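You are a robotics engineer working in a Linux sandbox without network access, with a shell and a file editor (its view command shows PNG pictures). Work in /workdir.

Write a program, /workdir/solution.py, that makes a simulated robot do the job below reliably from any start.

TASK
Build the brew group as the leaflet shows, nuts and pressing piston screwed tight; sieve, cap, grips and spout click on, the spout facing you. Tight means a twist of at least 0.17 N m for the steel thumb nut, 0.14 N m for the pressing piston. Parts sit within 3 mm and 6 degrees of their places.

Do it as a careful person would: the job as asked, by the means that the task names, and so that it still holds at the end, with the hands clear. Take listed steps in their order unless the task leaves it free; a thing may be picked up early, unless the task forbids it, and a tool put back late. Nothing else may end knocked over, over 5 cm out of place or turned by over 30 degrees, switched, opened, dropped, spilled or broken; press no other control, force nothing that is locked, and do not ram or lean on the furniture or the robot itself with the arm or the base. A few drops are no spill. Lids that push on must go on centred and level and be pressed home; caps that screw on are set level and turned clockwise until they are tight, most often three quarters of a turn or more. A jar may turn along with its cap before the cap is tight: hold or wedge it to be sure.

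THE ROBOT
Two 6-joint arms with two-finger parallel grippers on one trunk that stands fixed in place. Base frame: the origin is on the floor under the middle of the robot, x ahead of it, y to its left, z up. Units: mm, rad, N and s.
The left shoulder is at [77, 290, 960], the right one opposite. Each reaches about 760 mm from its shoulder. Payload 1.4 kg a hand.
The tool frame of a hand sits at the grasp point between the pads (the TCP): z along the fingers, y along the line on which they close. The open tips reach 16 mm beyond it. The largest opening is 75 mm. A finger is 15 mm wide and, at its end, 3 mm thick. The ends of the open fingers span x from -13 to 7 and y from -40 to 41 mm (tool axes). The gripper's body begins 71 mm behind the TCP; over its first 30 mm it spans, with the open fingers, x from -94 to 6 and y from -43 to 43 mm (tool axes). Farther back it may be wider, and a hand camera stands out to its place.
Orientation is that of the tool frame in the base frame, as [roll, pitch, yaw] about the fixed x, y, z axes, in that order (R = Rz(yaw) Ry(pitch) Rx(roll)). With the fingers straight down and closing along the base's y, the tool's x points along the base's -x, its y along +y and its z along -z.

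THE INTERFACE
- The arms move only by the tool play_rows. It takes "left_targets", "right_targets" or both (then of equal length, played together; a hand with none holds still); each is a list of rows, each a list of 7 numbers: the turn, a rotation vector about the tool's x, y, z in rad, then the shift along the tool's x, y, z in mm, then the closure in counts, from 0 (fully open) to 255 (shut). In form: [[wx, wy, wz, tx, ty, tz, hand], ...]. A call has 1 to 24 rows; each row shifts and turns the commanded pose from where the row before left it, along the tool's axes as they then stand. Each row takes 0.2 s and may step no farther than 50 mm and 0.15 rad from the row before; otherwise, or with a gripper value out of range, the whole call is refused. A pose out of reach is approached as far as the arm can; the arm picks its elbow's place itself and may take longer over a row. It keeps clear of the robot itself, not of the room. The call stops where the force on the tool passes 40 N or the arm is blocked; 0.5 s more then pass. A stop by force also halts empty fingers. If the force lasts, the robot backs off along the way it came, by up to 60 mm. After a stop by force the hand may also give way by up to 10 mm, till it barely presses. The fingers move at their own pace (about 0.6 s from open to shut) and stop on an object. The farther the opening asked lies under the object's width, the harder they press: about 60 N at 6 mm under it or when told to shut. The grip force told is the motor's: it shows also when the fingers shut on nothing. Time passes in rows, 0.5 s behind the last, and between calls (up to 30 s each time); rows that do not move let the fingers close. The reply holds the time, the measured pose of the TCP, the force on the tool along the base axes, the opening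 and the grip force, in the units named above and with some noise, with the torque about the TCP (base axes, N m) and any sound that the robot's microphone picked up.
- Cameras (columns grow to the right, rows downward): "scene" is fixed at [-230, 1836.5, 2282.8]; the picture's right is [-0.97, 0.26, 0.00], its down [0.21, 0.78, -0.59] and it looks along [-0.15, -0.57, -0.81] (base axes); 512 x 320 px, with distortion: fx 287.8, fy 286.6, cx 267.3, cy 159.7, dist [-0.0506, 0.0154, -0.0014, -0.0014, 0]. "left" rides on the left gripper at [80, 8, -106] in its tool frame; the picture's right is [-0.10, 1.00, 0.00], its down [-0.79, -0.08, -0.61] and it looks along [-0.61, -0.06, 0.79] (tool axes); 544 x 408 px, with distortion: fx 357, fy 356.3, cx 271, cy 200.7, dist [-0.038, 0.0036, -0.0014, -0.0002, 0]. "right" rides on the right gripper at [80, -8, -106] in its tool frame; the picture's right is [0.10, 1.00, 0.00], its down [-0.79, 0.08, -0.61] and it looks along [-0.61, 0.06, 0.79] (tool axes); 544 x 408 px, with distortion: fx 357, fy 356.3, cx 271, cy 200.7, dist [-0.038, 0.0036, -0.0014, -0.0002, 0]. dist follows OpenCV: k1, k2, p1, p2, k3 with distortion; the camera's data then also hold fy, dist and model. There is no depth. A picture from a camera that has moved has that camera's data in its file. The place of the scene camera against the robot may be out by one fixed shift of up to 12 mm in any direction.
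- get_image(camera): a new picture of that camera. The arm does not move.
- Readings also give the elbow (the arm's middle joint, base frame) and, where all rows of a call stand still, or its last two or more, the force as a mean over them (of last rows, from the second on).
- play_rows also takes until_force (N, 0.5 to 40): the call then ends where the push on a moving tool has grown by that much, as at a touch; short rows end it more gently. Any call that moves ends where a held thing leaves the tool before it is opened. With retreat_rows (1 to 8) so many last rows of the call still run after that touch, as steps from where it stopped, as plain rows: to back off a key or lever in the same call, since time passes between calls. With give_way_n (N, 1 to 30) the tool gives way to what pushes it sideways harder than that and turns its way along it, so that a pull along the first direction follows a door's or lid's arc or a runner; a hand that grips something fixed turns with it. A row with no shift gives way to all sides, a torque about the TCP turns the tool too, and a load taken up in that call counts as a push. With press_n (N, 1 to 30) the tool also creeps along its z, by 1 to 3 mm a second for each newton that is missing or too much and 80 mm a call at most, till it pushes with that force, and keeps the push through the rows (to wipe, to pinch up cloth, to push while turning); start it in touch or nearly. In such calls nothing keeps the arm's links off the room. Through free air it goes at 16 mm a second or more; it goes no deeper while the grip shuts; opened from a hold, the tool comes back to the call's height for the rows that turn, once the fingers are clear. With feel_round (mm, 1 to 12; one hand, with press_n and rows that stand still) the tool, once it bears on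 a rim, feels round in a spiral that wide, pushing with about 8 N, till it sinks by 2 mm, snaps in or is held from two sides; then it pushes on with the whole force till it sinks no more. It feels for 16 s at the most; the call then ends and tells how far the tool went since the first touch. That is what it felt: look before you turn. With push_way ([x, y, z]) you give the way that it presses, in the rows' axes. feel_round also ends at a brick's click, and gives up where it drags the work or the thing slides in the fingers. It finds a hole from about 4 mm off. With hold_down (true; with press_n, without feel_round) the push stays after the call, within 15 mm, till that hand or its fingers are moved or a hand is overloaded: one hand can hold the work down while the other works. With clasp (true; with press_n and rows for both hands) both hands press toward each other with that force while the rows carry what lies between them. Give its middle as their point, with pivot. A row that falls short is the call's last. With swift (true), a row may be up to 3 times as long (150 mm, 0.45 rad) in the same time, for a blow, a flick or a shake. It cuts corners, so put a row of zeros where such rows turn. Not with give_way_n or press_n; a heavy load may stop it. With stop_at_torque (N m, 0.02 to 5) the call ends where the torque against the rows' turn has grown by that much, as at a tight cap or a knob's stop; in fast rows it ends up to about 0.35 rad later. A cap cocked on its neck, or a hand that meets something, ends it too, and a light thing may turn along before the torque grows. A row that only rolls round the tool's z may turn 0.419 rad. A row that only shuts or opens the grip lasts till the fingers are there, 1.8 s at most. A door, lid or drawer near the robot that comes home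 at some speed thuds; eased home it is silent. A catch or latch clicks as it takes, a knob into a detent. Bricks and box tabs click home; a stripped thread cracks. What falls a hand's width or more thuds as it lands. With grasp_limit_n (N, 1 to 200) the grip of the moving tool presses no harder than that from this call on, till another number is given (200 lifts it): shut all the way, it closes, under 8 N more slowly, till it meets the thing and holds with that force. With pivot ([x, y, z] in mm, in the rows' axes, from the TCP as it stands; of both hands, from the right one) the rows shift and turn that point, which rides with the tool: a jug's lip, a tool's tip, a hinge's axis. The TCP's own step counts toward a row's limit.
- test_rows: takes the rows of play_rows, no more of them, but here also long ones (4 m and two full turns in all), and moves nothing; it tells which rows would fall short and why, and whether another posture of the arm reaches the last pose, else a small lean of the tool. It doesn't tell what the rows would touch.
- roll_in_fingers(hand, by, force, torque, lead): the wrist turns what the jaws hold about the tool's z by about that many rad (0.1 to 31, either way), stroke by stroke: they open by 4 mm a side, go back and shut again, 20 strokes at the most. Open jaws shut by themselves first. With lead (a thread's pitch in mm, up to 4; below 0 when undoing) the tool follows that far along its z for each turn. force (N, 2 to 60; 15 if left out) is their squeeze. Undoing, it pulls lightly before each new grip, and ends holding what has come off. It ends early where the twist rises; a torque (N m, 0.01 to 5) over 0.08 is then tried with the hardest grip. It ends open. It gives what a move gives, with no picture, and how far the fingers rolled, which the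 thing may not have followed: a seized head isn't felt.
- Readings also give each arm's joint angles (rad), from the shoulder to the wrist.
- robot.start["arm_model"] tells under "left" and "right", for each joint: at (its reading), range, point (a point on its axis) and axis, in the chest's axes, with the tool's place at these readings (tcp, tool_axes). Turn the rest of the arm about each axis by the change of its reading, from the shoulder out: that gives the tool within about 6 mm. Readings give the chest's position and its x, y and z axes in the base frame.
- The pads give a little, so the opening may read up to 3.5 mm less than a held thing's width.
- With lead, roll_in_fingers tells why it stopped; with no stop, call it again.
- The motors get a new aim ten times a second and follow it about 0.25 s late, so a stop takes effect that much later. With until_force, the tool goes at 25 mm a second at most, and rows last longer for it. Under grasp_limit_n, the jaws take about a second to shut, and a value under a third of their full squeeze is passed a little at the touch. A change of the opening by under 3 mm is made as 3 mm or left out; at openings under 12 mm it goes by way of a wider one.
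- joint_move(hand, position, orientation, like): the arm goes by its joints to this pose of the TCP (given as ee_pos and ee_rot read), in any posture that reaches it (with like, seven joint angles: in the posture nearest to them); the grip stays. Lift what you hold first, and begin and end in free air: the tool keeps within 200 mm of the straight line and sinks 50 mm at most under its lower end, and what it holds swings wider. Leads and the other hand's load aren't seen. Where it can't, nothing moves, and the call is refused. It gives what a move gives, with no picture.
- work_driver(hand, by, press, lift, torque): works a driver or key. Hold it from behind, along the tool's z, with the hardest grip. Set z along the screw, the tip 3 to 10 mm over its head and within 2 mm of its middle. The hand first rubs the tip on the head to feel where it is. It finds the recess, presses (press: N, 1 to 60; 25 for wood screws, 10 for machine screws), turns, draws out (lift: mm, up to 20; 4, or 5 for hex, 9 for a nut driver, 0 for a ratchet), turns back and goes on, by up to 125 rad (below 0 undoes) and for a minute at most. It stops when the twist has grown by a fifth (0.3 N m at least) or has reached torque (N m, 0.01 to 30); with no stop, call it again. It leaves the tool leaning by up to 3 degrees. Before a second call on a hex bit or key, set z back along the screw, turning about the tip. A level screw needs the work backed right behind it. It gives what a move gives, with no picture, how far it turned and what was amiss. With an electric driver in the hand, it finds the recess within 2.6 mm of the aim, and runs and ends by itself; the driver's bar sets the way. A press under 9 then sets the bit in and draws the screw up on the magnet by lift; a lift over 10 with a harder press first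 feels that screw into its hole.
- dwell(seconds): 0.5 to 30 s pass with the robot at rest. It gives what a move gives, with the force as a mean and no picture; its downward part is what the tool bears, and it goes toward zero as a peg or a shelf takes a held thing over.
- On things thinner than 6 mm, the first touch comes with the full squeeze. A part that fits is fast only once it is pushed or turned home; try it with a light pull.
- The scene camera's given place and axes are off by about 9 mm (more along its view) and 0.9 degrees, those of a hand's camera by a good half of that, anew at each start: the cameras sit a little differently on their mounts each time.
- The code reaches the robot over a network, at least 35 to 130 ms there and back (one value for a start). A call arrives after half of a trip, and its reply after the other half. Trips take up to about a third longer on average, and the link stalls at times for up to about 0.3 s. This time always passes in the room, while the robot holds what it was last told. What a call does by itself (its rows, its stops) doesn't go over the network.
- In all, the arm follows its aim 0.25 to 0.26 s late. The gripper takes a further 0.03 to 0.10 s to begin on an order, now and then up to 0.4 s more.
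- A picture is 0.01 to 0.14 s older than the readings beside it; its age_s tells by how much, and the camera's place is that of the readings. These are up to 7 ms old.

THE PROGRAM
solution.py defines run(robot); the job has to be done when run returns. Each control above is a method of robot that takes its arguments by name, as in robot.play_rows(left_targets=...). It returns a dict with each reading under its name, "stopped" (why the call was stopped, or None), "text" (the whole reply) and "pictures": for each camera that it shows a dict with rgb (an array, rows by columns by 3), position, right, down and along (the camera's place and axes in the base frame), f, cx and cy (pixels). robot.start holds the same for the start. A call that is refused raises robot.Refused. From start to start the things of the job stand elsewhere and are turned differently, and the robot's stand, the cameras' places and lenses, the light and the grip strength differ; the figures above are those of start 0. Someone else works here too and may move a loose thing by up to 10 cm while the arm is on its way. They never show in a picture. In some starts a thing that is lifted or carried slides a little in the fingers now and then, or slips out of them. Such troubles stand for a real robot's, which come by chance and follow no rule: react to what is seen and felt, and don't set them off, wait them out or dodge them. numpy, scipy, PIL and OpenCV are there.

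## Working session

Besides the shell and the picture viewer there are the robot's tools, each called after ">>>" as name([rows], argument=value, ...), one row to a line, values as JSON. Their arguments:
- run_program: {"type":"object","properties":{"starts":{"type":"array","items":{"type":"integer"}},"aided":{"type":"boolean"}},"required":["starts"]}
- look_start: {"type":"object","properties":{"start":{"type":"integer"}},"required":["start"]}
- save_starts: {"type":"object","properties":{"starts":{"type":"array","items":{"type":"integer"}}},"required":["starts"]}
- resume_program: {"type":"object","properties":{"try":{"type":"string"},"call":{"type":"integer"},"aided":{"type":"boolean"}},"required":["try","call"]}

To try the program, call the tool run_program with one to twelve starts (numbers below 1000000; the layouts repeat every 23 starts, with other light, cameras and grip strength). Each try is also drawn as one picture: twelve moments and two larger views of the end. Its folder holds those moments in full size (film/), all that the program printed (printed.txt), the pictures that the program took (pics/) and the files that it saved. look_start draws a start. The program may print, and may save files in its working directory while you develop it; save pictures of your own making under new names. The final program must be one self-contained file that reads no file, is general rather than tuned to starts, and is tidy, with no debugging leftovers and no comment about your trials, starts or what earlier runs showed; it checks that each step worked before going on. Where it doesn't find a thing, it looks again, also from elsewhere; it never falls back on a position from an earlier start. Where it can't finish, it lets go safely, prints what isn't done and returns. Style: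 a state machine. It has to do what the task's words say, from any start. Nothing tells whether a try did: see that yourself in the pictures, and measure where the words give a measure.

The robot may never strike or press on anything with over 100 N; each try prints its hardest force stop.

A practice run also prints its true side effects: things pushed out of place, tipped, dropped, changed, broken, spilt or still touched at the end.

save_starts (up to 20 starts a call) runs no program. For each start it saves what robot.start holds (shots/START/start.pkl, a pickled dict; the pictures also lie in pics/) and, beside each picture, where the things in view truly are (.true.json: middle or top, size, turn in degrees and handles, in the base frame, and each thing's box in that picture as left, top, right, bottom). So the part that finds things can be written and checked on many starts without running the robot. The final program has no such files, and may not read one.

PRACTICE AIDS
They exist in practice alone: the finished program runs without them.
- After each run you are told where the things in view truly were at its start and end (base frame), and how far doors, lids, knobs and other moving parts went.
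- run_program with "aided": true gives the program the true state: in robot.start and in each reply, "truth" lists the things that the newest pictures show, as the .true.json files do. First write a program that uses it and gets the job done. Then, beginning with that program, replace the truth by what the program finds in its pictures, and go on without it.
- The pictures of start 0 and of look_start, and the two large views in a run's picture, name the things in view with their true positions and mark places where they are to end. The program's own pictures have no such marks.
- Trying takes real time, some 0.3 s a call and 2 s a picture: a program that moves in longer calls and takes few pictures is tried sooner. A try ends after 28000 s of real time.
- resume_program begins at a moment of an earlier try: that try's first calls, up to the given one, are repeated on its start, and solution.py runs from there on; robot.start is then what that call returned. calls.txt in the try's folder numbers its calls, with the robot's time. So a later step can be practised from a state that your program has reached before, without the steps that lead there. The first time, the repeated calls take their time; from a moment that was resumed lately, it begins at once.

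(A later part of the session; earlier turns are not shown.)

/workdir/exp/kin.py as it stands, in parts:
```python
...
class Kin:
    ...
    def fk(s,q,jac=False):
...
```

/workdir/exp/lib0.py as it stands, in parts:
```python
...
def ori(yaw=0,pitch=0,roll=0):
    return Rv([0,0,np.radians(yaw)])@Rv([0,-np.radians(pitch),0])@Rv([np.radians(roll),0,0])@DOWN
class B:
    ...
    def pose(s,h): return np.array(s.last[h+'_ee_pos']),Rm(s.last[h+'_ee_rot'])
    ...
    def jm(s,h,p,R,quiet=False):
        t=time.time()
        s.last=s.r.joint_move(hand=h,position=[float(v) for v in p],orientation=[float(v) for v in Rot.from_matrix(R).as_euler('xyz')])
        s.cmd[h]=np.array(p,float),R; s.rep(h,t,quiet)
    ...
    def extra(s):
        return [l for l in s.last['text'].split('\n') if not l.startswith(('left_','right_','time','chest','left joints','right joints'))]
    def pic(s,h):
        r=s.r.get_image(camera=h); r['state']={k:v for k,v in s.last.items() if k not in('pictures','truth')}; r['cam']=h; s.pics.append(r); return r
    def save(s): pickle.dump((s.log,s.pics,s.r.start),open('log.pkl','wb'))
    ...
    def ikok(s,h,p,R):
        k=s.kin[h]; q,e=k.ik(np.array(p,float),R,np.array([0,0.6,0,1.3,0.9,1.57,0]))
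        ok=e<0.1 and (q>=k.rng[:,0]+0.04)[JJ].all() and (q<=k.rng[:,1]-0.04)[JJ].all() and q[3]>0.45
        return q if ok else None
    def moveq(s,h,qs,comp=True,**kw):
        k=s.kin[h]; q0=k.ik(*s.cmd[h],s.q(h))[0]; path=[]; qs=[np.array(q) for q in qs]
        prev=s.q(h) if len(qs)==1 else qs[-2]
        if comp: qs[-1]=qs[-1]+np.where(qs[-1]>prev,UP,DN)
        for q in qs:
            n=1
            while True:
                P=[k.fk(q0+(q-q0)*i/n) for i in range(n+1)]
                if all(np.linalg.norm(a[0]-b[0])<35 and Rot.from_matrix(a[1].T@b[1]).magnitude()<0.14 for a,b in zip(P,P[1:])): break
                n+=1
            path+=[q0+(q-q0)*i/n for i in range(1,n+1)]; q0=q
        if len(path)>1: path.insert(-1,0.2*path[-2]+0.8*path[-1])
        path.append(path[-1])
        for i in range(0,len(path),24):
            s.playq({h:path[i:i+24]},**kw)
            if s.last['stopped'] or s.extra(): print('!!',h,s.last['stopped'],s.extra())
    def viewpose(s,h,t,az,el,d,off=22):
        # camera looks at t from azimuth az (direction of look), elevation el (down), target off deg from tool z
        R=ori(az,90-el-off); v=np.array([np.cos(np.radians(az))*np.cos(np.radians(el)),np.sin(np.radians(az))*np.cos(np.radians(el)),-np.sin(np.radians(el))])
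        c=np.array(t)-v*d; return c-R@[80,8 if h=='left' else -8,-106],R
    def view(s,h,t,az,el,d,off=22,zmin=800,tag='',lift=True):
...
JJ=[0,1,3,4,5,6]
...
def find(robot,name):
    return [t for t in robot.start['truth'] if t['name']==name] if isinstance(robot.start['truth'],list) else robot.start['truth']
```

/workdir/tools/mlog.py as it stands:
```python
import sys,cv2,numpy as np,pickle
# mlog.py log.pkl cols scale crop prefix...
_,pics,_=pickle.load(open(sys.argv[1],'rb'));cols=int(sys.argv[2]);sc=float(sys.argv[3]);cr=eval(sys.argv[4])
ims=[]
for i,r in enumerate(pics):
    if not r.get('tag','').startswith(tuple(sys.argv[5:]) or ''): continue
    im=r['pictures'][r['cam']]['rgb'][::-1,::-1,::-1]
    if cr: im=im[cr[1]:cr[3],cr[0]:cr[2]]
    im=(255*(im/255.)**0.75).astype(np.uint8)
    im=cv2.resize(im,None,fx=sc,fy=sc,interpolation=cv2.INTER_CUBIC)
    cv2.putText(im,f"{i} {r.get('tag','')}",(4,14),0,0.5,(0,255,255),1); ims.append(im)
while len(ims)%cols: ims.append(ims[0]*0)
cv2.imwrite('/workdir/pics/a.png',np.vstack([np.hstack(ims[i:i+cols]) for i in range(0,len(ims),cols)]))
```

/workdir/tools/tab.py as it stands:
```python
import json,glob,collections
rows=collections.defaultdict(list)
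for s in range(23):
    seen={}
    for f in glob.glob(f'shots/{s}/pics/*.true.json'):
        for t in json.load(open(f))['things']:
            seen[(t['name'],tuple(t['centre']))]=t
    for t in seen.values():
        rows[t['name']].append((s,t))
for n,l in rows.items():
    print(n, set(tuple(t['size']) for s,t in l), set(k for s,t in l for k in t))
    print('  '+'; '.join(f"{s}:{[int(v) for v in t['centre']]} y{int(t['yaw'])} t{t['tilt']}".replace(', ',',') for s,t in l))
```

View /workdir/pics/b.png

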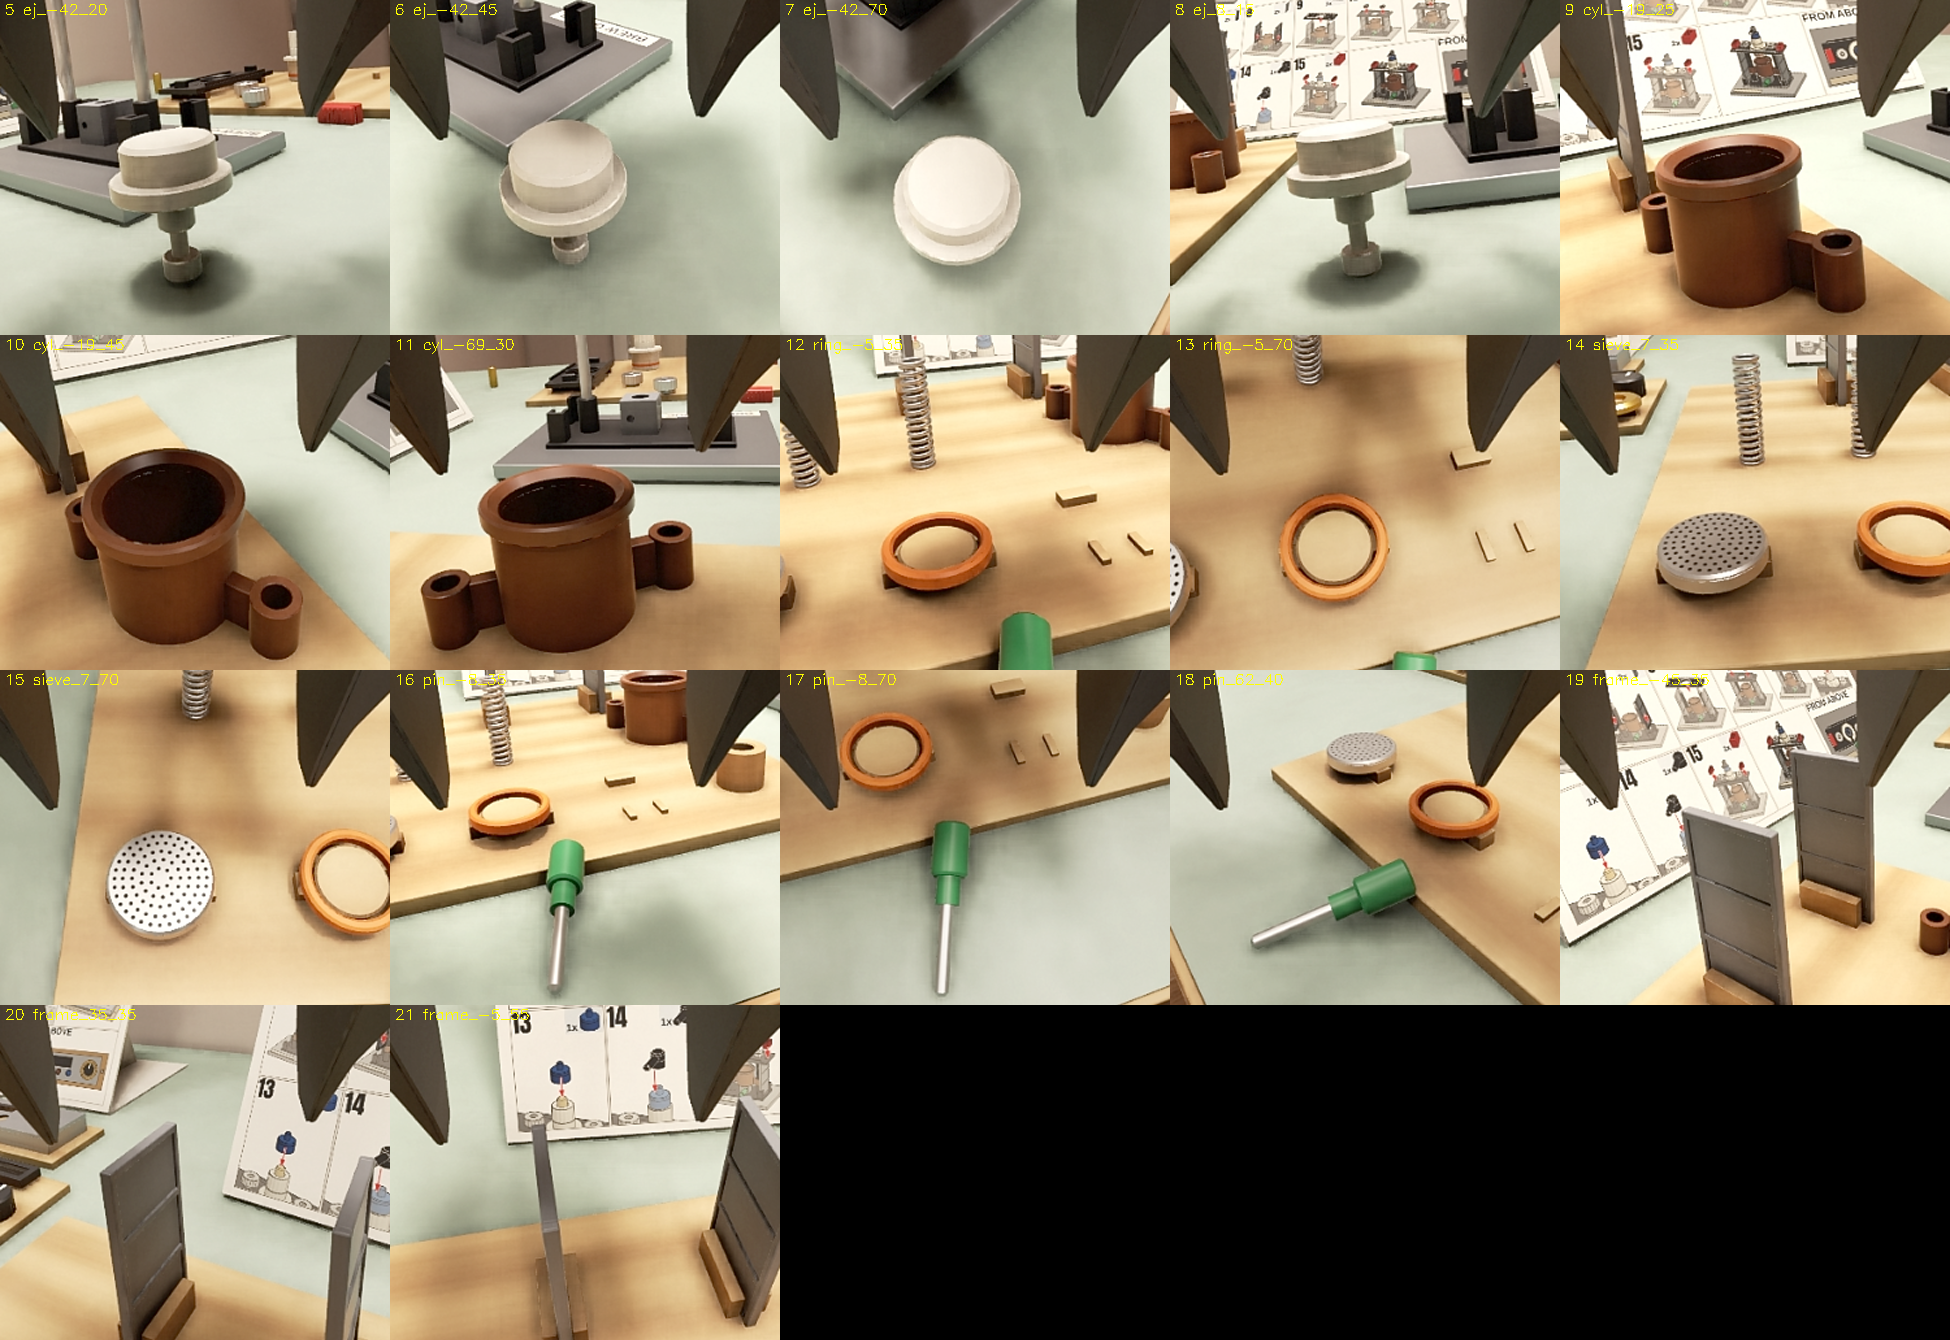

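View /workdir/pics/c.png

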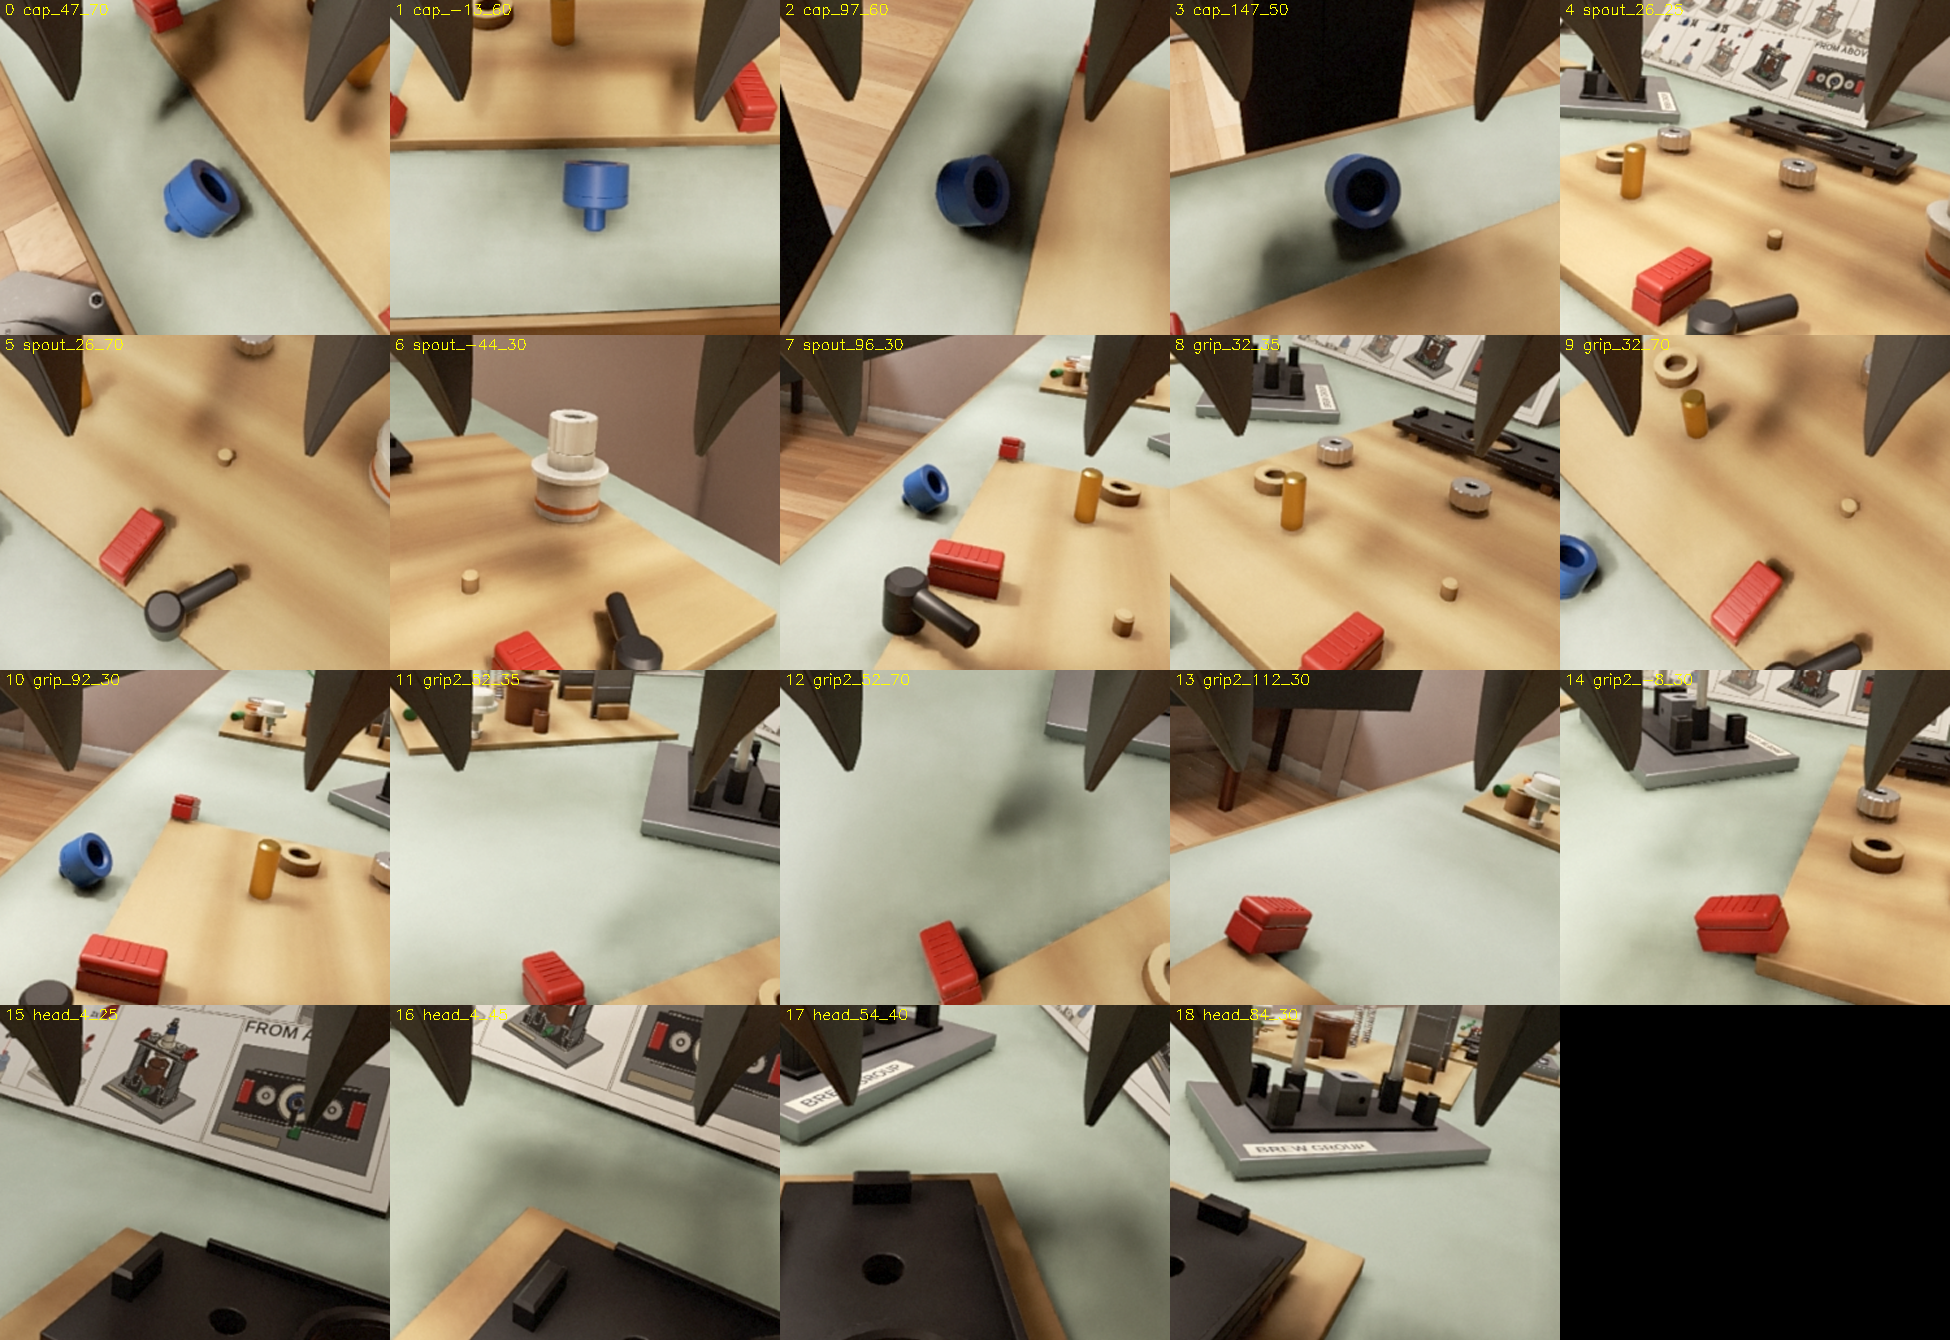

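View /workdir/pics/a.png

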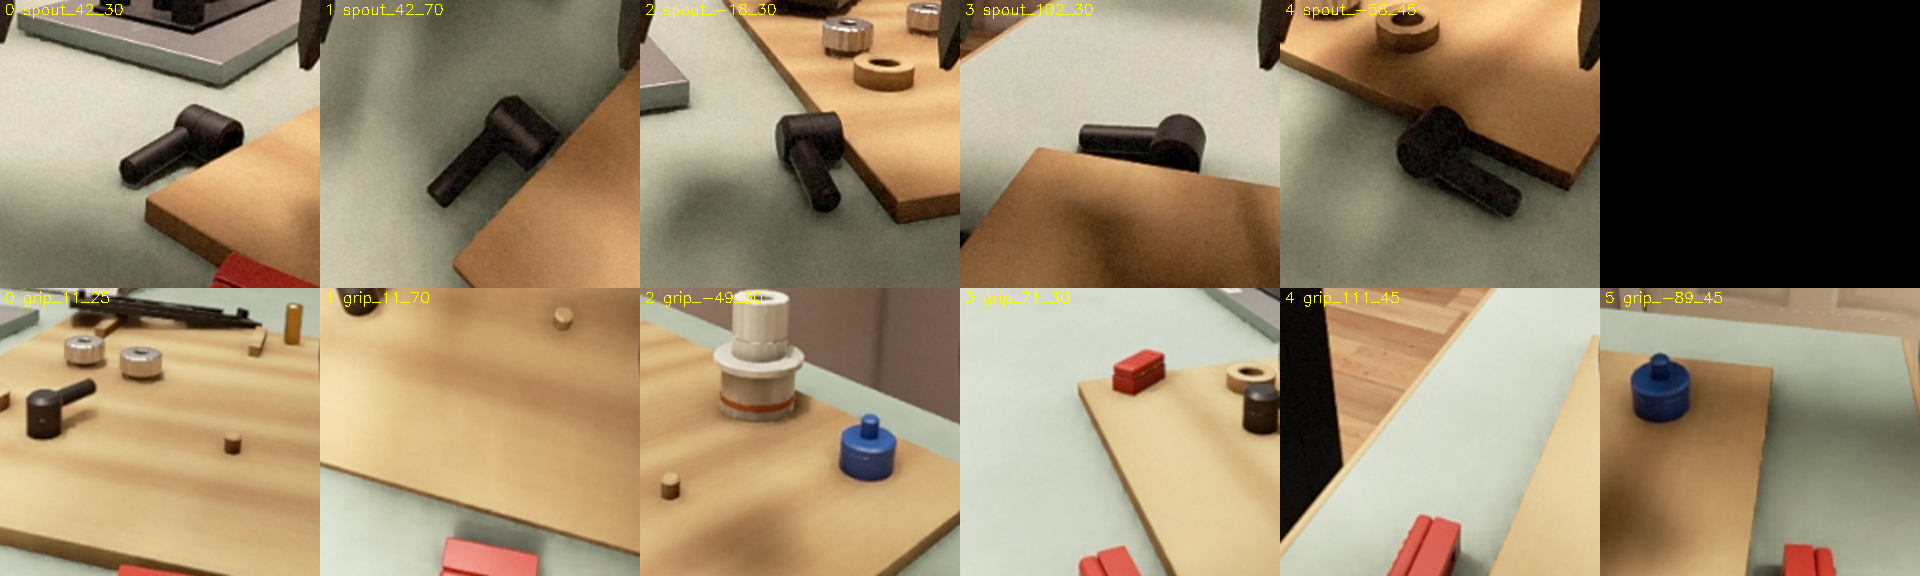

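```bash
cd /workdir
python3 - <<'E'
s=open('/workdir/exp/lib0.py').read()
s=s.replace("""            if s.last['stopped'] or s.extra(): print('!!',h,s.last['stopped'],s.extra())
""","""            if s.last['stopped'] or s.extra():
                print('!!',h,s.last['stopped'],str(s.extra())[50:150]); s.jm(h,*s.pose(h),quiet=True); return False
        return True
""")
open('/workdir/exp/lib0.py','w').write(s)
E
cat > solution.py <<'E'
import sys; sys.path.insert(0,'/workdir/exp')
from lib0 import *
def run(robot):
  b=B(robot); rng=np.random.default_rng(1)
  try:
    bt=find(robot,'brew group base')[0]; base=np.array(bt['centre'])
    park={'left':b.ikok('left',[250,560,950],ori(50,10)),'right':b.ikok('right',[250,-520,950],ori(-50,10))}
    def setgrip(h,c):
        b.grip[h]=c; b.last=robot.play_rows(**{h+'_targets':[[0]*6+[c]]*2})
    for h in park: b.jm(h,*b.pose(h),quiet=True); b.moveq(h,[park[h]])
    for h,sg in (('left',1),('right',-1)):
        n=0
        while n<26:
            t=np.r_[base[:2]+rng.normal(0,30,2),750]
            if n%2: t=np.array([rng.uniform(400,560),base[1]+sg*rng.uniform(100,300),750])
            a0=np.degrees(np.arctan2(t[1]-300*sg,t[0]-60))
            p,R=b.viewpose(h,t,a0+rng.uniform(-75,75),rng.uniform(30,80),rng.uniform(250,420),off=rng.uniform(20,30))
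            q=b.ikok(h,p,R)
            if q is None or p[2]<915 or abs(q[0])>1.0 or p[0]<220: continue
            mid=(q+b.q(h))/2
            if b.kin[h].fk(mid)[0][2]<910: continue
            b.moveq(h,[q]); b.pic(h)['tag']='cal'; n+=1
        b.moveq(h,[b.ikok(h,[480,sg*250,1120],ori(0,70))])
        for c in (0,60,120,180,255):
            setgrip(h,c); b.pic(h)['tag']='fing'; print(c,b.last[h+'_gripper_width'],end='; ')
        setgrip(h,0)
        b.moveq(h,[park[h]])
    if base[0]==486:
        b.moveq('right',[b.ikok('right',[330,-80,950],ori(45,10))])
        for az,el,d in ((-45,5,260),(-20,5,260),(-70,15,260)):
            b.view('left',[340,-70,1000],az,el,d,off=22,tag='gripper',lift=False)
        b.view('left',[340,-70,1000],-45,5,260,off=22,tag='gripper',lift=False)
        for yaw in (135,90,0,-45):
            b.moveq('right',[b.ikok('right',[330,-80,950],ori(yaw,0))]); b.pic('left')['tag']='gripper'
        setgrip('right',200); b.pic('left')['tag']='gripper'; setgrip('right',0)
        b.moveq('left',[park['left']])
        h='right'
        for az,el in ((0,30),(0,50),(35,40),(-35,40)): b.view(h,[591,-290,763],az,el,200,off=20,tag='head',zmin=835)
        for az,el in ((80,25),(-100,45),(20,50),(50,20)): b.view(h,[391,-174,747],az,el,150,tag='grip')
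        R=ori(34,50); rod=np.array([446,-38,835.]); v=np.array([np.cos(.6),np.sin(.6),0])
        b.moveq(h,[b.ikok(h,rod-60*v+[0,0,80],R),b.ikok(h,rod-60*v,R),b.ikok(h,rod,R)]); b.pic(h)['tag']='rod'
        setgrip(h,255); b.pic(h)['tag']='rod'; print(b.last[h+'_gripper_width'],b.last[h+'_grasp_force'])
        K=np.array([80,80,1,80,10,10,10.]); q0=b.q(h); J=b.kin[h].fk(q0,True)[2]
        for F in ([0,0,-5],[0,0,-10],[0,0,-20],[0,0,0],[0,0,5],[0,0,10],[0,0,15],[0,0,20],[0,0,25],[0,0,0],[-5,0,0],[-10,0,0],[-15,0,0],[-20,0,0],[0,0,0]):
            b.moveq(h,[q0+J[:3].T@F/1000/K],comp=False)
            print(F,b.last[h+'_ee_pos'],b.last[h+'_contact_force'],b.last[h+'_ft_torque'],((b.q(h)-q0)*1000).round(),(J.T@np.r_[np.array(b.last[h+'_contact_force'])/1000,b.last[h+'_ft_torque']])[JJ].round(1),(J[:3].T@F/1000)[JJ].round(1))
        setgrip(h,0); b.pic(h)['tag']='rod'
  finally: b.save()
E
```

```text
(no output)
```

>>> run_program(starts=[12,1,9,16,7,14], aided=true)

```text
start 12: the program ran to its end; ended at 319 s after 204 calls; force stops 0; side effects: none; picture: runs/007_start12/film.png
truly, at the start (base frame, mm): brew group base middle [486.0, -39.0, 810.0], turned -2.0 degrees; ejector piston middle [349.0, 44.0, 762.0], turned -129.0 degrees; locking pin middle [328.0, 263.0, 748.0], turned 71.0 degrees; piston ring middle [396.0, 271.0, 758.0], turned -91.0 degrees; brew cylinder middle [491.0, 150.0, 770.0], turned -152.0 degrees; long spring middle [486.0, 264.0, 777.0], turned -91.0 degrees; side frame middle [591.0, 257.0, 801.0], turned -91.0 degrees; long spring middle [487.0, 324.0, 777.0], turned -91.0 degrees; side frame middle [590.0, 167.0, 801.0], turned -91.0 degrees; head plate middle [591.0, -290.0, 763.0], turned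 -90.0 degrees; valve plunger middle [736.0, -328.0, 755.0], turned 169.0 degrees; coffee sieve middle [398.0, 341.0, 758.0], turned -91.0 degrees; steel thumb nut middle [480.0, -200.0, 755.0], turned -121.0 degrees; steel thumb nut middle [521.0, -244.0, 755.0], turned 178.0 degrees; pressing piston middle [518.0, -364.0, 778.0], turned -9.0 degrees; valve cap middle [410.0, -439.0, 760.0], turned 41.0 degrees
truly, at the end (base frame, mm): brew group base middle [484.0, -34.0, 810.0], turned -5.0 degrees; ejector piston middle [349.0, 44.0, 762.0], turned -129.0 degrees; piston ring middle [396.0, 271.0, 758.0], turned -91.0 degrees; brew cylinder middle [491.0, 150.0, 770.0], turned -152.0 degrees; long spring middle [486.0, 264.0, 777.0], turned -91.0 degrees; side frame middle [591.0, 257.0, 801.0], turned -91.0 degrees; long spring middle [487.0, 324.0, 777.0], turned -91.0 degrees; side frame middle [590.0, 167.0, 801.0], turned -91.0 degrees; head plate middle [591.0, -290.0, 763.0], turned -90.0 degrees; pressing piston middle [518.0, -364.0, 778.0], turned -9.0 degrees; valve cap middle [410.0, -439.0, 760.0], turned 41.0 degrees; brew group parts board middle [501.0, 239.0, 755.0], turned -91.0 degrees; brew group fittings board middle [491.0, -325.0, 748.0], turned -90.0 degrees; brew group leaflet middle [792.0, 60.0, 873.0], turned -97.0 degrees; trim ring middle [581.0, 490.0, 758.0], turned -90.0 degrees; trim ring middle [581.0, 420.0, 758.0], turned -90.0 degrees
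commanded pose is now the measured one']
[0, 0, 10] [435.9, -26.4, 834.4] [0.6, -0.4, -0.2] [0.1, 0.13, 0.08] [  0.   0.   0.   0.  -2. -11.   4.] [-0.2  0.1  0.   0.  -0.   0. ] [ 0.  -4.4 -3.3 -1.5 -0.   0. ]
!! right stopped in row 6 (right hand): the arm was blocked; the commanded pose is now the measured one : the arm was blocked; the commanded pose is now the measured one']
[0, 0, 15] [435.9, -26.4, 834.6] [2.4, -0.1, -1.3] [0.16, 0.08, 0.07] [  0.  -2.   0.   0.  -2. -12.   4.] [-0.6  0.3 -0.3 -0.2  0.1  0. ] [ 0.  -6.7 -5.  -2.3 -0.   0. ]
!! right stopped in row 7 (right hand): the arm was blocked; the commanded pose is now the measured one : the arm was blocked; the commanded pose is now the measured one']
[0, 0, 20] [435.5, -25.0, 834.8] [3.3, 2.2, -4.3] [-0.13, 0.18, 0.06] [ -1.   0.   0.   3. -11. -25.   4.] [-0.   1.6  0.2  0.1 -0.  -0. ] [ 0.  -8.9 -6.7 -3.1 -0.1  0. ]
!! right stopped in row 9 (right hand): the arm was blocked; the commanded pose is now the measured one : the arm was blocked; the commanded pose is now the measured one']
[0, 0, 25] [434.2, -20.5, 835.7] [0.5, 0.5, -0.6] [-0.24, -0.05, 0.02] [  6.   0.   0.   3. -21. -33.   4.] [ 0.1  0.3  0.   0.1  0.1 -0.2] [  0.  -11.1  -8.4  -3.9  -0.1   0. ]
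!! right None 
[0, 0, 0] [434.1, -20.6, 835.4] [-0.5, 0.5, 0.3] [-0.22, -0.01, -0.02] [  6.   0.   0.   3. -21. -32.   2.] [ 0.3  0.   0.1  0.1  0.  -0.1] [0. 0. 0. 0. 0. 0.]
!! right None 
[-5, 0, 0] [432.6, -18.4, 835.3] [0.9, 0.1, -0.1] [-0.19, 0.05, 0.02] [ 11.   2.   0.   3. -21. -33.   4.] [-0.2  0.1 -0.1  0.   0.1 -0.1] [ 1.4  0.5  1.5  0.8 -0.5  0.1]
!! right None 
[-10, 0, 0] [432.3, -18.2, 835.3] [2.0, -0.2, -2.3] [-0.03, -0.06, 0.0] [ 13.   2.   0.   3. -20. -33.   4.] [-0.6  0.8  0.2  0.   0.3 -0.1] [ 2.7  1.   3.   1.5 -1.   0.3]
!! right None 
[-15, 0, 0] [432.1, -18.0, 835.5] [2.6, 0.2, -3.1] [-0.07, 0.0, -0.02] [ 13.   0.   0.   3. -20. -35.   4.] [-0.6  1.1  0.3  0.1  0.3 -0.1] [ 4.1  1.6  4.5  2.3 -1.5  0.4]
!! right stopped in row 6 (right hand): the arm was blocked; the commanded pose is now the measured one : the arm was blocked; the commanded pose is now the measured one']
[-20, 0, 0] [432.9, -18.8, 835.3] [1.3, 0.4, -1.6] [0.05, -0.03, 0.07] [ 11.   0.   0.   3. -21. -32.   2.] [-0.1  0.5  0.  -0.   0.  -0. ] [ 5.4  2.1  6.   3.1 -2.   0.5]
!! right None 
[0, 0, 0] [434.2, -20.6, 835.3] [0.7, -0.2, -0.2] [-0.16, 0.1, 0.05] [  7.   0.   0.   3. -20. -30.   2.] [-0.2  0.2  0.1  0.1  0.1 -0.1] [0. 0. 0. 0. 0. 0.]

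start 1: the program ran to its end; ended at 190 s after 135 calls; force stops 0; side effects: none; picture: runs/007_start1/film.png
truly, at the start (base frame, mm): brew group base middle [570.0, 60.0, 810.0], turned -83.0 degrees; ejector piston middle [414.0, 240.0, 770.0], turned 176.0 degrees; locking pin middle [346.0, 317.0, 755.0], turned 102.0 degrees; piston ring middle [369.0, 368.0, 758.0], turned -91.0 degrees; brew cylinder middle [488.0, 246.0, 770.0], turned 91.0 degrees; long spring middle [459.0, 362.0, 777.0], turned -91.0 degrees; side frame middle [564.0, 356.0, 801.0], turned -91.0 degrees; long spring middle [460.0, 422.0, 777.0], turned -91.0 degrees; side frame middle [563.0, 266.0, 801.0], turned -91.0 degrees; head plate middle [626.0, -251.0, 759.0], turned -103.0 degrees; valve plunger middle [516.0, -364.0, 763.0], turned 3.0 degrees; coffee sieve middle [370.0, 438.0, 758.0], turned -91.0 degrees; steel thumb nut middle [535.0, -172.0, 755.0], turned -14.0 degrees; steel thumb nut middle [557.0, -112.0, 755.0], turned -163.0 degrees; pressing piston middle [509.0, -309.0, 778.0], turned -23.0 degrees; valve cap middle [401.0, -51.0, 752.0], turned 144.0 degrees
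truly, at the end (base frame, mm): brew group base middle [570.0, 60.0, 810.0], turned -83.0 degrees; brew cylinder middle [488.0, 246.0, 770.0], turned 91.0 degrees; side frame middle [564.0, 356.0, 801.0], turned -91.0 degrees; side frame middle [563.0, 266.0, 801.0], turned -91.0 degrees; head plate middle [626.0, -251.0, 759.0], turned -103.0 degrees; valve plunger middle [516.0, -364.0, 763.0], turned 3.0 degrees; steel thumb nut middle [535.0, -172.0, 755.0], turned -14.0 degrees; steel thumb nut middle [557.0, -112.0, 755.0], turned -163.0 degrees; pressing piston middle [509.0, -309.0, 778.0], turned -23.0 degrees; valve cap middle [401.0, -51.0, 752.0], turned 144.0 degrees; coffee spout middle [442.0, -363.0, 757.0], turned -59.0 degrees; release grip middle [357.0, -327.0, 755.0], turned 148.0 degrees; release grip middle [436.0, -104.0, 752.0], turned 37.0 degrees; brew group parts board middle [474.0, 336.0, 755.0], turned -91.0 degrees; brew group fittings board middle [490.0, -247.0, 748.0], turned -87.0 degrees; panel dial rack middle [621.0, 555.0, 749.0], turned -90.0 degrees
0 75.0; 60 57.0; 120 40.0; 180 22.0; 255 0.0; 0 75.0; 60 57.0; 120 40.0; 180 22.0; 255 0.0;

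start 9: the program ran to its end; ended at 201 s after 135 calls; force stops 0; side effects: none; picture: runs/007_start9/film.png
truly, at the start (base frame, mm): brew group base middle [498.0, 22.0, 810.0], turned 4.0 degrees; ejector piston middle [325.0, 537.0, 754.0], turned -45.0 degrees; locking pin middle [411.0, 406.0, 755.0], turned 61.0 degrees; piston ring middle [297.0, 297.0, 758.0], turned -85.0 degrees; brew cylinder middle [399.0, 173.0, 770.0], turned 7.0 degrees; long spring middle [387.0, 299.0, 777.0], turned -85.0 degrees; side frame middle [492.0, 303.0, 801.0], turned -85.0 degrees; long spring middle [383.0, 359.0, 777.0], turned -85.0 degrees; side frame middle [500.0, 213.0, 801.0], turned -85.0 degrees; head plate middle [561.0, -241.0, 763.0], turned -106.0 degrees; valve plunger middle [303.0, -254.0, 763.0], turned 143.0 degrees; coffee sieve middle [292.0, 367.0, 758.0], turned -85.0 degrees; steel thumb nut middle [439.0, -290.0, 755.0], turned -144.0 degrees; steel thumb nut middle [440.0, -245.0, 755.0], turned -1.0 degrees; pressing piston middle [494.0, -370.0, 778.0], turned -174.0 degrees; valve cap middle [359.0, -396.0, 760.0], turned 31.0 degrees
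truly, at the end (base frame, mm): brew group base middle [498.0, 22.0, 810.0], turned 4.0 degrees; ejector piston middle [325.0, 537.0, 754.0], turned -45.0 degrees; brew cylinder middle [399.0, 173.0, 770.0], turned 7.0 degrees; long spring middle [387.0, 299.0, 777.0], turned -85.0 degrees; side frame middle [492.0, 303.0, 801.0], turned -85.0 degrees; long spring middle [383.0, 359.0, 777.0], turned -85.0 degrees; head plate middle [561.0, -241.0, 763.0], turned -106.0 degrees; coffee sieve middle [292.0, 367.0, 758.0], turned -85.0 degrees; steel thumb nut middle [439.0, -290.0, 755.0], turned -144.0 degrees; steel thumb nut middle [440.0, -245.0, 755.0], turned -1.0 degrees; pressing piston middle [494.0, -370.0, 778.0], turned -174.0 degrees; valve cap middle [359.0, -396.0, 760.0], turned 31.0 degrees; brew group fittings board middle [441.0, -275.0, 748.0], turned -90.0 degrees; brew group parts board middle [404.0, 275.0, 755.0], turned -85.0 degrees; panel dial rack middle [571.0, 505.0, 749.0], turned -90.0 degrees
!! left None  arm can: row 10 (row 10: the arm would meet the robot's body; short by 5.0 mm and 0.017 rad)"]
0 75.1; 60 57.0; 120 40.0; 180 21.8; 255 0.0; 0 75.1; 60 57.0; 120 40.0; 180 21.8; 255 0.0;

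start 16: the program ran to its end; ended at 201 s after 135 calls; force stops 0; side effects: none; picture: runs/007_start16/film.png
truly, at the start (base frame, mm): brew group base middle [489.0, -8.0, 810.0], turned -73.0 degrees; ejector piston middle [366.0, 189.0, 770.0], turned -61.0 degrees; locking pin middle [397.0, 236.0, 755.0], turned -88.0 degrees; piston ring middle [385.0, 301.0, 758.0], turned -88.0 degrees; brew cylinder middle [478.0, 203.0, 770.0], turned -88.0 degrees; long spring middle [475.0, 298.0, 777.0], turned -88.0 degrees; side frame middle [580.0, 296.0, 801.0], turned -88.0 degrees; long spring middle [473.0, 358.0, 777.0], turned -88.0 degrees; side frame middle [583.0, 207.0, 801.0], turned -88.0 degrees; head plate middle [649.0, -150.0, 755.0], turned -97.0 degrees; valve plunger middle [394.0, -144.0, 763.0], turned 57.0 degrees; coffee sieve middle [383.0, 370.0, 758.0], turned -88.0 degrees; steel thumb nut middle [532.0, -182.0, 755.0], turned 15.0 degrees; steel thumb nut middle [486.0, -194.0, 755.0], turned -39.0 degrees; pressing piston middle [474.0, -378.0, 778.0], turned -163.0 degrees; valve cap middle [334.0, -209.0, 752.0], turned -6.0 degrees
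truly, at the end (base frame, mm): brew group base middle [489.0, -8.0, 810.0], turned -73.0 degrees; ejector piston middle [366.0, 189.0, 770.0], turned -61.0 degrees; brew cylinder middle [478.0, 203.0, 770.0], turned -88.0 degrees; long spring middle [475.0, 298.0, 777.0], turned -88.0 degrees; side frame middle [580.0, 296.0, 801.0], turned -88.0 degrees; long spring middle [473.0, 358.0, 777.0], turned -88.0 degrees; side frame middle [583.0, 207.0, 801.0], turned -88.0 degrees; head plate middle [649.0, -150.0, 755.0], turned -97.0 degrees; valve plunger middle [394.0, -144.0, 763.0], turned 57.0 degrees; pressing piston middle [474.0, -378.0, 778.0], turned -163.0 degrees; valve cap middle [334.0, -209.0, 752.0], turned -6.0 degrees; coffee spout middle [655.0, -288.0, 749.0], turned 106.0 degrees; release grip middle [379.0, -205.0, 755.0], turned 1.0 degrees; release grip middle [351.0, -284.0, 755.0], turned 1.0 degrees; brew group fittings board middle [491.0, -275.0, 748.0], turned -90.0 degrees; panel dial rack middle [621.0, 505.0, 749.0], turned -90.0 degrees
0 74.9; 60 57.0; 120 39.9; 180 22.0; 255 0.0; 0 74.9; 60 57.0; 120 39.9; 180 22.0; 255 0.0;

start 7: the program ran to its end; ended at 205 s after 135 calls; force stops 0; side effects: none; picture: runs/007_start7/film.png
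truly, at the start (base frame, mm): brew group base middle [507.0, 104.0, 810.0], turned 5.0 degrees; ejector piston middle [338.0, 268.0, 762.0], turned -123.0 degrees; locking pin middle [670.0, 256.0, 747.0], turned -164.0 degrees; piston ring middle [386.0, 405.0, 758.0], turned -90.0 degrees; brew cylinder middle [476.0, 305.0, 770.0], turned -90.0 degrees; long spring middle [476.0, 400.0, 777.0], turned -90.0 degrees; side frame middle [581.0, 395.0, 801.0], turned -90.0 degrees; long spring middle [476.0, 460.0, 777.0], turned -90.0 degrees; side frame middle [581.0, 305.0, 801.0], turned -90.0 degrees; head plate middle [591.0, -140.0, 763.0], turned -90.0 degrees; valve plunger middle [358.0, -105.0, 763.0], turned 58.0 degrees; steel thumb nut middle [532.0, -53.0, 755.0], turned 42.0 degrees; steel thumb nut middle [524.0, -153.0, 755.0], turned 31.0 degrees; pressing piston middle [501.0, -210.0, 778.0], turned -90.0 degrees; valve cap middle [442.0, -196.0, 760.0], turned 136.0 degrees; release grip middle [550.0, -285.0, 755.0], turned 162.0 degrees
truly, at the end (base frame, mm): brew group base middle [507.0, 104.0, 810.0], turned 5.0 degrees; ejector piston middle [338.0, 268.0, 762.0], turned -123.0 degrees; brew cylinder middle [476.0, 305.0, 770.0], turned -90.0 degrees; side frame middle [581.0, 395.0, 801.0], turned -90.0 degrees; side frame middle [581.0, 305.0, 801.0], turned -90.0 degrees; head plate middle [591.0, -140.0, 763.0], turned -90.0 degrees; pressing piston middle [501.0, -210.0, 778.0], turned -90.0 degrees; brew group parts board middle [491.0, 375.0, 755.0], turned -90.0 degrees; panel dial rack middle [621.0, 605.0, 749.0], turned -90.0 degrees
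!! left None  arm can: row 9 (row 9: the arm would meet the robot's body; short by 3.0 mm and 0.017 rad)"]
0 75.0; 60 57.0; 120 40.0; 180 22.0; 255 0.0; 0 75.0; 60 57.0; 120 40.0; 180 22.0; 255 0.0;

start 14: the program ran to its end; ended at 189 s after 135 calls; force stops 0; side effects: none; picture: runs/007_start14/film.png
truly, at the start (base frame, mm): brew group base middle [556.0, 34.0, 810.0], turned -173.0 degrees; ejector piston middle [475.0, 414.0, 770.0], turned -153.0 degrees; locking pin middle [393.0, 250.0, 755.0], turned -91.0 degrees; piston ring middle [385.0, 315.0, 758.0], turned -91.0 degrees; brew cylinder middle [473.0, 213.0, 770.0], turned -91.0 degrees; side frame middle [579.0, 301.0, 801.0], turned -91.0 degrees; long spring middle [476.0, 368.0, 777.0], turned -91.0 degrees; side frame middle [578.0, 211.0, 801.0], turned -91.0 degrees; head plate middle [615.0, -291.0, 760.0], turned -71.0 degrees; valve plunger middle [390.0, -165.0, 763.0], turned 52.0 degrees; coffee sieve middle [386.0, 385.0, 758.0], turned -91.0 degrees; steel thumb nut middle [473.0, -193.0, 755.0], turned 33.0 degrees; steel thumb nut middle [522.0, -218.0, 755.0], turned -165.0 degrees; pressing piston middle [474.0, -329.0, 778.0], turned 81.0 degrees; valve cap middle [445.0, -391.0, 760.0], turned -102.0 degrees; coffee spout middle [329.0, -185.0, 749.0], turned -85.0 degrees
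truly, at the end (base frame, mm): brew group base middle [556.0, 34.0, 810.0], turned -173.0 degrees; ejector piston middle [475.0, 414.0, 770.0], turned -153.0 degrees; brew cylinder middle [473.0, 213.0, 770.0], turned -91.0 degrees; side frame middle [579.0, 301.0, 801.0], turned -91.0 degrees; side frame middle [578.0, 211.0, 801.0], turned -91.0 degrees; head plate middle [615.0, -291.0, 760.0], turned -71.0 degrees; pressing piston middle [474.0, -329.0, 778.0], turned 81.0 degrees; valve cap middle [445.0, -391.0, 760.0], turned -102.0 degrees; release grip middle [399.0, -354.0, 755.0], turned 3.0 degrees; release grip middle [411.0, -294.0, 755.0], turned 56.0 degrees; brew group fittings board middle [499.0, -262.0, 748.0], turned -93.0 degrees; brew group parts board middle [489.0, 283.0, 755.0], turned -91.0 degrees; panel dial rack middle [621.0, 505.0, 749.0], turned -90.0 degrees
0 75.1; 60 57.0; 120 40.0; 180 21.8; 255 0.0; !! right None e arm can: row 8 (row 8: the arm would meet the robot's body; short by 6.0 mm and 0.017 rad)"]
0 75.1; 60 57.0; 120 40.0; 180 21.8; 255 0.0;
```

```bash
cd /workdir; head -22 runs/007_start12/printed.txt | cut -c1-190 | grep -v "^!! right None $"; python3 - <<'E'
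import sys; sys.path.insert(0,'/workdir/exp')
from lib0 import *
log,pics,_=pickle.load(open('runs/007_start12/log.pkl','rb'))
print([l for l in pics[-2]['state']['text'].split('\n') if not l.startswith(('left','chest'))])
E
python3 tools/mlog.py runs/007_start12/log.pkl 4 0.9 "(0,100,544,408)" gripper head grip rod
```

```text
0 75.0; 60 57.0; 120 40.0; 180 22.1; 255 0.0; 0 75.0; 60 57.0; 120 40.0; 180 22.1; 255 0.0; unreach grip -100 45
7.7 51.3
[0, 0, -5] [435.1, -26.8, 832.4] [1.2, 0.7, 4.5] [0.19, 0.22, 0.04] [ 2.  4.  0.  0.  0. -9.  6.] [-0.  -2.1 -1.9 -0.9 -0.2  0.2] [ 0.   2.2  1.7  0.8  0.  -0. ]
[0, 0, -10] [433.2, -26.1, 830.2] [1.5, 1.6, 10.1] [0.11, 0.38, 0.13] [  6.   5.   0.   1.   1. -11.   7.] [ 0.3 -4.5 -3.9 -1.7 -0.4  0.2] [ 0.   4.4  3.3  1.5  0.  -0. ]
!! right stopped in row 5 (right hand): the arm was blocked; the commanded pose is now the measured one : the arm was blocked; the commanded pose is now the measured one']
[0, 0, -20] [435.2, -25.6, 834.1] [-0.8, -1.6, 1.7] [0.14, 0.21, 0.08] [  4.   0.   0.   0.  -4. -11.   4.] [-0.3 -0.5  0.1  0.1 -0.1  0.1] [ 0.   8.9  6.7  3.1  0.1 -0. ]
[0, 0, 0] [435.9, -26.1, 834.3] [-0.4, -0.9, 0.7] [0.14, 0.13, 0.07] [  2.   0.   0.   0.  -2. -11.   4.] [-0.2 -0.2  0.1  0.1 -0.1  0.1] [0. 0. 0. 0. 0. 0.]
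[0, 0, 5] [436.0, -25.9, 834.5] [0.1, -0.2, 0.3] [0.23, 0.06, 0.08] [  2.  -2.   0.   0.  -2. -11.   4.] [-0.  -0.2 -0.2 -0.1 -0.2  0.1] [ 0.  -2.2 -1.7 -0.8 -0.   0. ]
!! right stopped in row 5 (right hand): the arm was blocked; the commanded pose is now the measured one : the arm was blocked; the commanded pose is now the measured one']
[0, 0, 10] [435.9, -26.4, 834.4] [0.6, -0.4, -0.2] [0.1, 0.13, 0.08] [  0.   0.   0.   0.  -2. -11.   4.] [-0.2  0.1  0.   0.  -0.   0. ] [ 0.  -4.4 -3.3 -1.5 -0.   0. ]
!! right stopped in row 6 (right hand): the arm was blocked; the commanded pose is now the measured one : the arm was blocked; the commanded pose is now the measured one']
[0, 0, 15] [435.9, -26.4, 834.6] [2.4, -0.1, -1.3] [0.16, 0.08, 0.07] [  0.  -2.   0.   0.  -2. -12.   4.] [-0.6  0.3 -0.3 -0.2  0.1  0. ] [ 0.  -6.7 -5.  -2.3 -0.   0. ]
!! right stopped in row 7 (right hand): the arm was blocked; the commanded pose is now the measured one : the arm was blocked; the commanded pose is now the measured one']
[0, 0, 20] [435.5, -25.0, 834.8] [3.3, 2.2, -4.3] [-0.13, 0.18, 0.06] [ -1.   0.   0.   3. -11. -25.   4.] [-0.   1.6  0.2  0.1 -0.  -0. ] [ 0.  -8.9 -6.7 -3.1 -0.1  0. ]
!! right stopped in row 9 (right hand): the arm was blocked; the commanded pose is now the measured one : the arm was blocked; the commanded pose is now the measured one']
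[0, 0, 25] [434.2, -20.5, 835.7] [0.5, 0.5, -0.6] [-0.24, -0.05, 0.02] [  6.   0.   0.   3. -21. -33.   4.] [ 0.1  0.3  0.   0.1  0.1 -0.2] [  0.  -11.1  -8.4  -3.9  -0.1   0. ]
[0, 0, 0] [434.1, -20.6, 835.4] [-0.5, 0.5, 0.3] [-0.22, -0.01, -0.02] [  6.   0.   0.   3. -21. -32.   2.] [ 0.3  0.   0.1  0.1  0.  -0.1] [0. 0. 0. 0. 0. 0.]
[-5, 0, 0] [432.6, -18.4, 835.3] [0.9, 0.1, -0.1] [-0.19, 0.05, 0.02] [ 11.   2.   0.   3. -21. -33.   4.] [-0.2  0.1 -0.1  0.   0.1 -0.1] [ 1.4  0.5  1.5  0.8 -0.5  0.1]
['time: 279.9', 'right_ee_pos: [437.1, -28.3, 833.4]', 'right_ee_rot: [3.091, 0.867, -2.566]', 'right_contact_force: [-2.4, 0.2, 0.8]', 'right_mean force: [-2.22, -0.46, 0.8]', 'right_ft_torque: [0.27, 0.27, 0.12]', 'right_gripper_width: 7.7', 'right_grasp_force: 51.3', 'right_joint angles: [0.614, 0.431, 0.0, 2.161, -0.319, 1.55, 0.024]', 'right_elbow: [166.8, -224.9, 1200.1]', "right joints allow a turn about the tool's z of: [2.094, -2.094]"]
```

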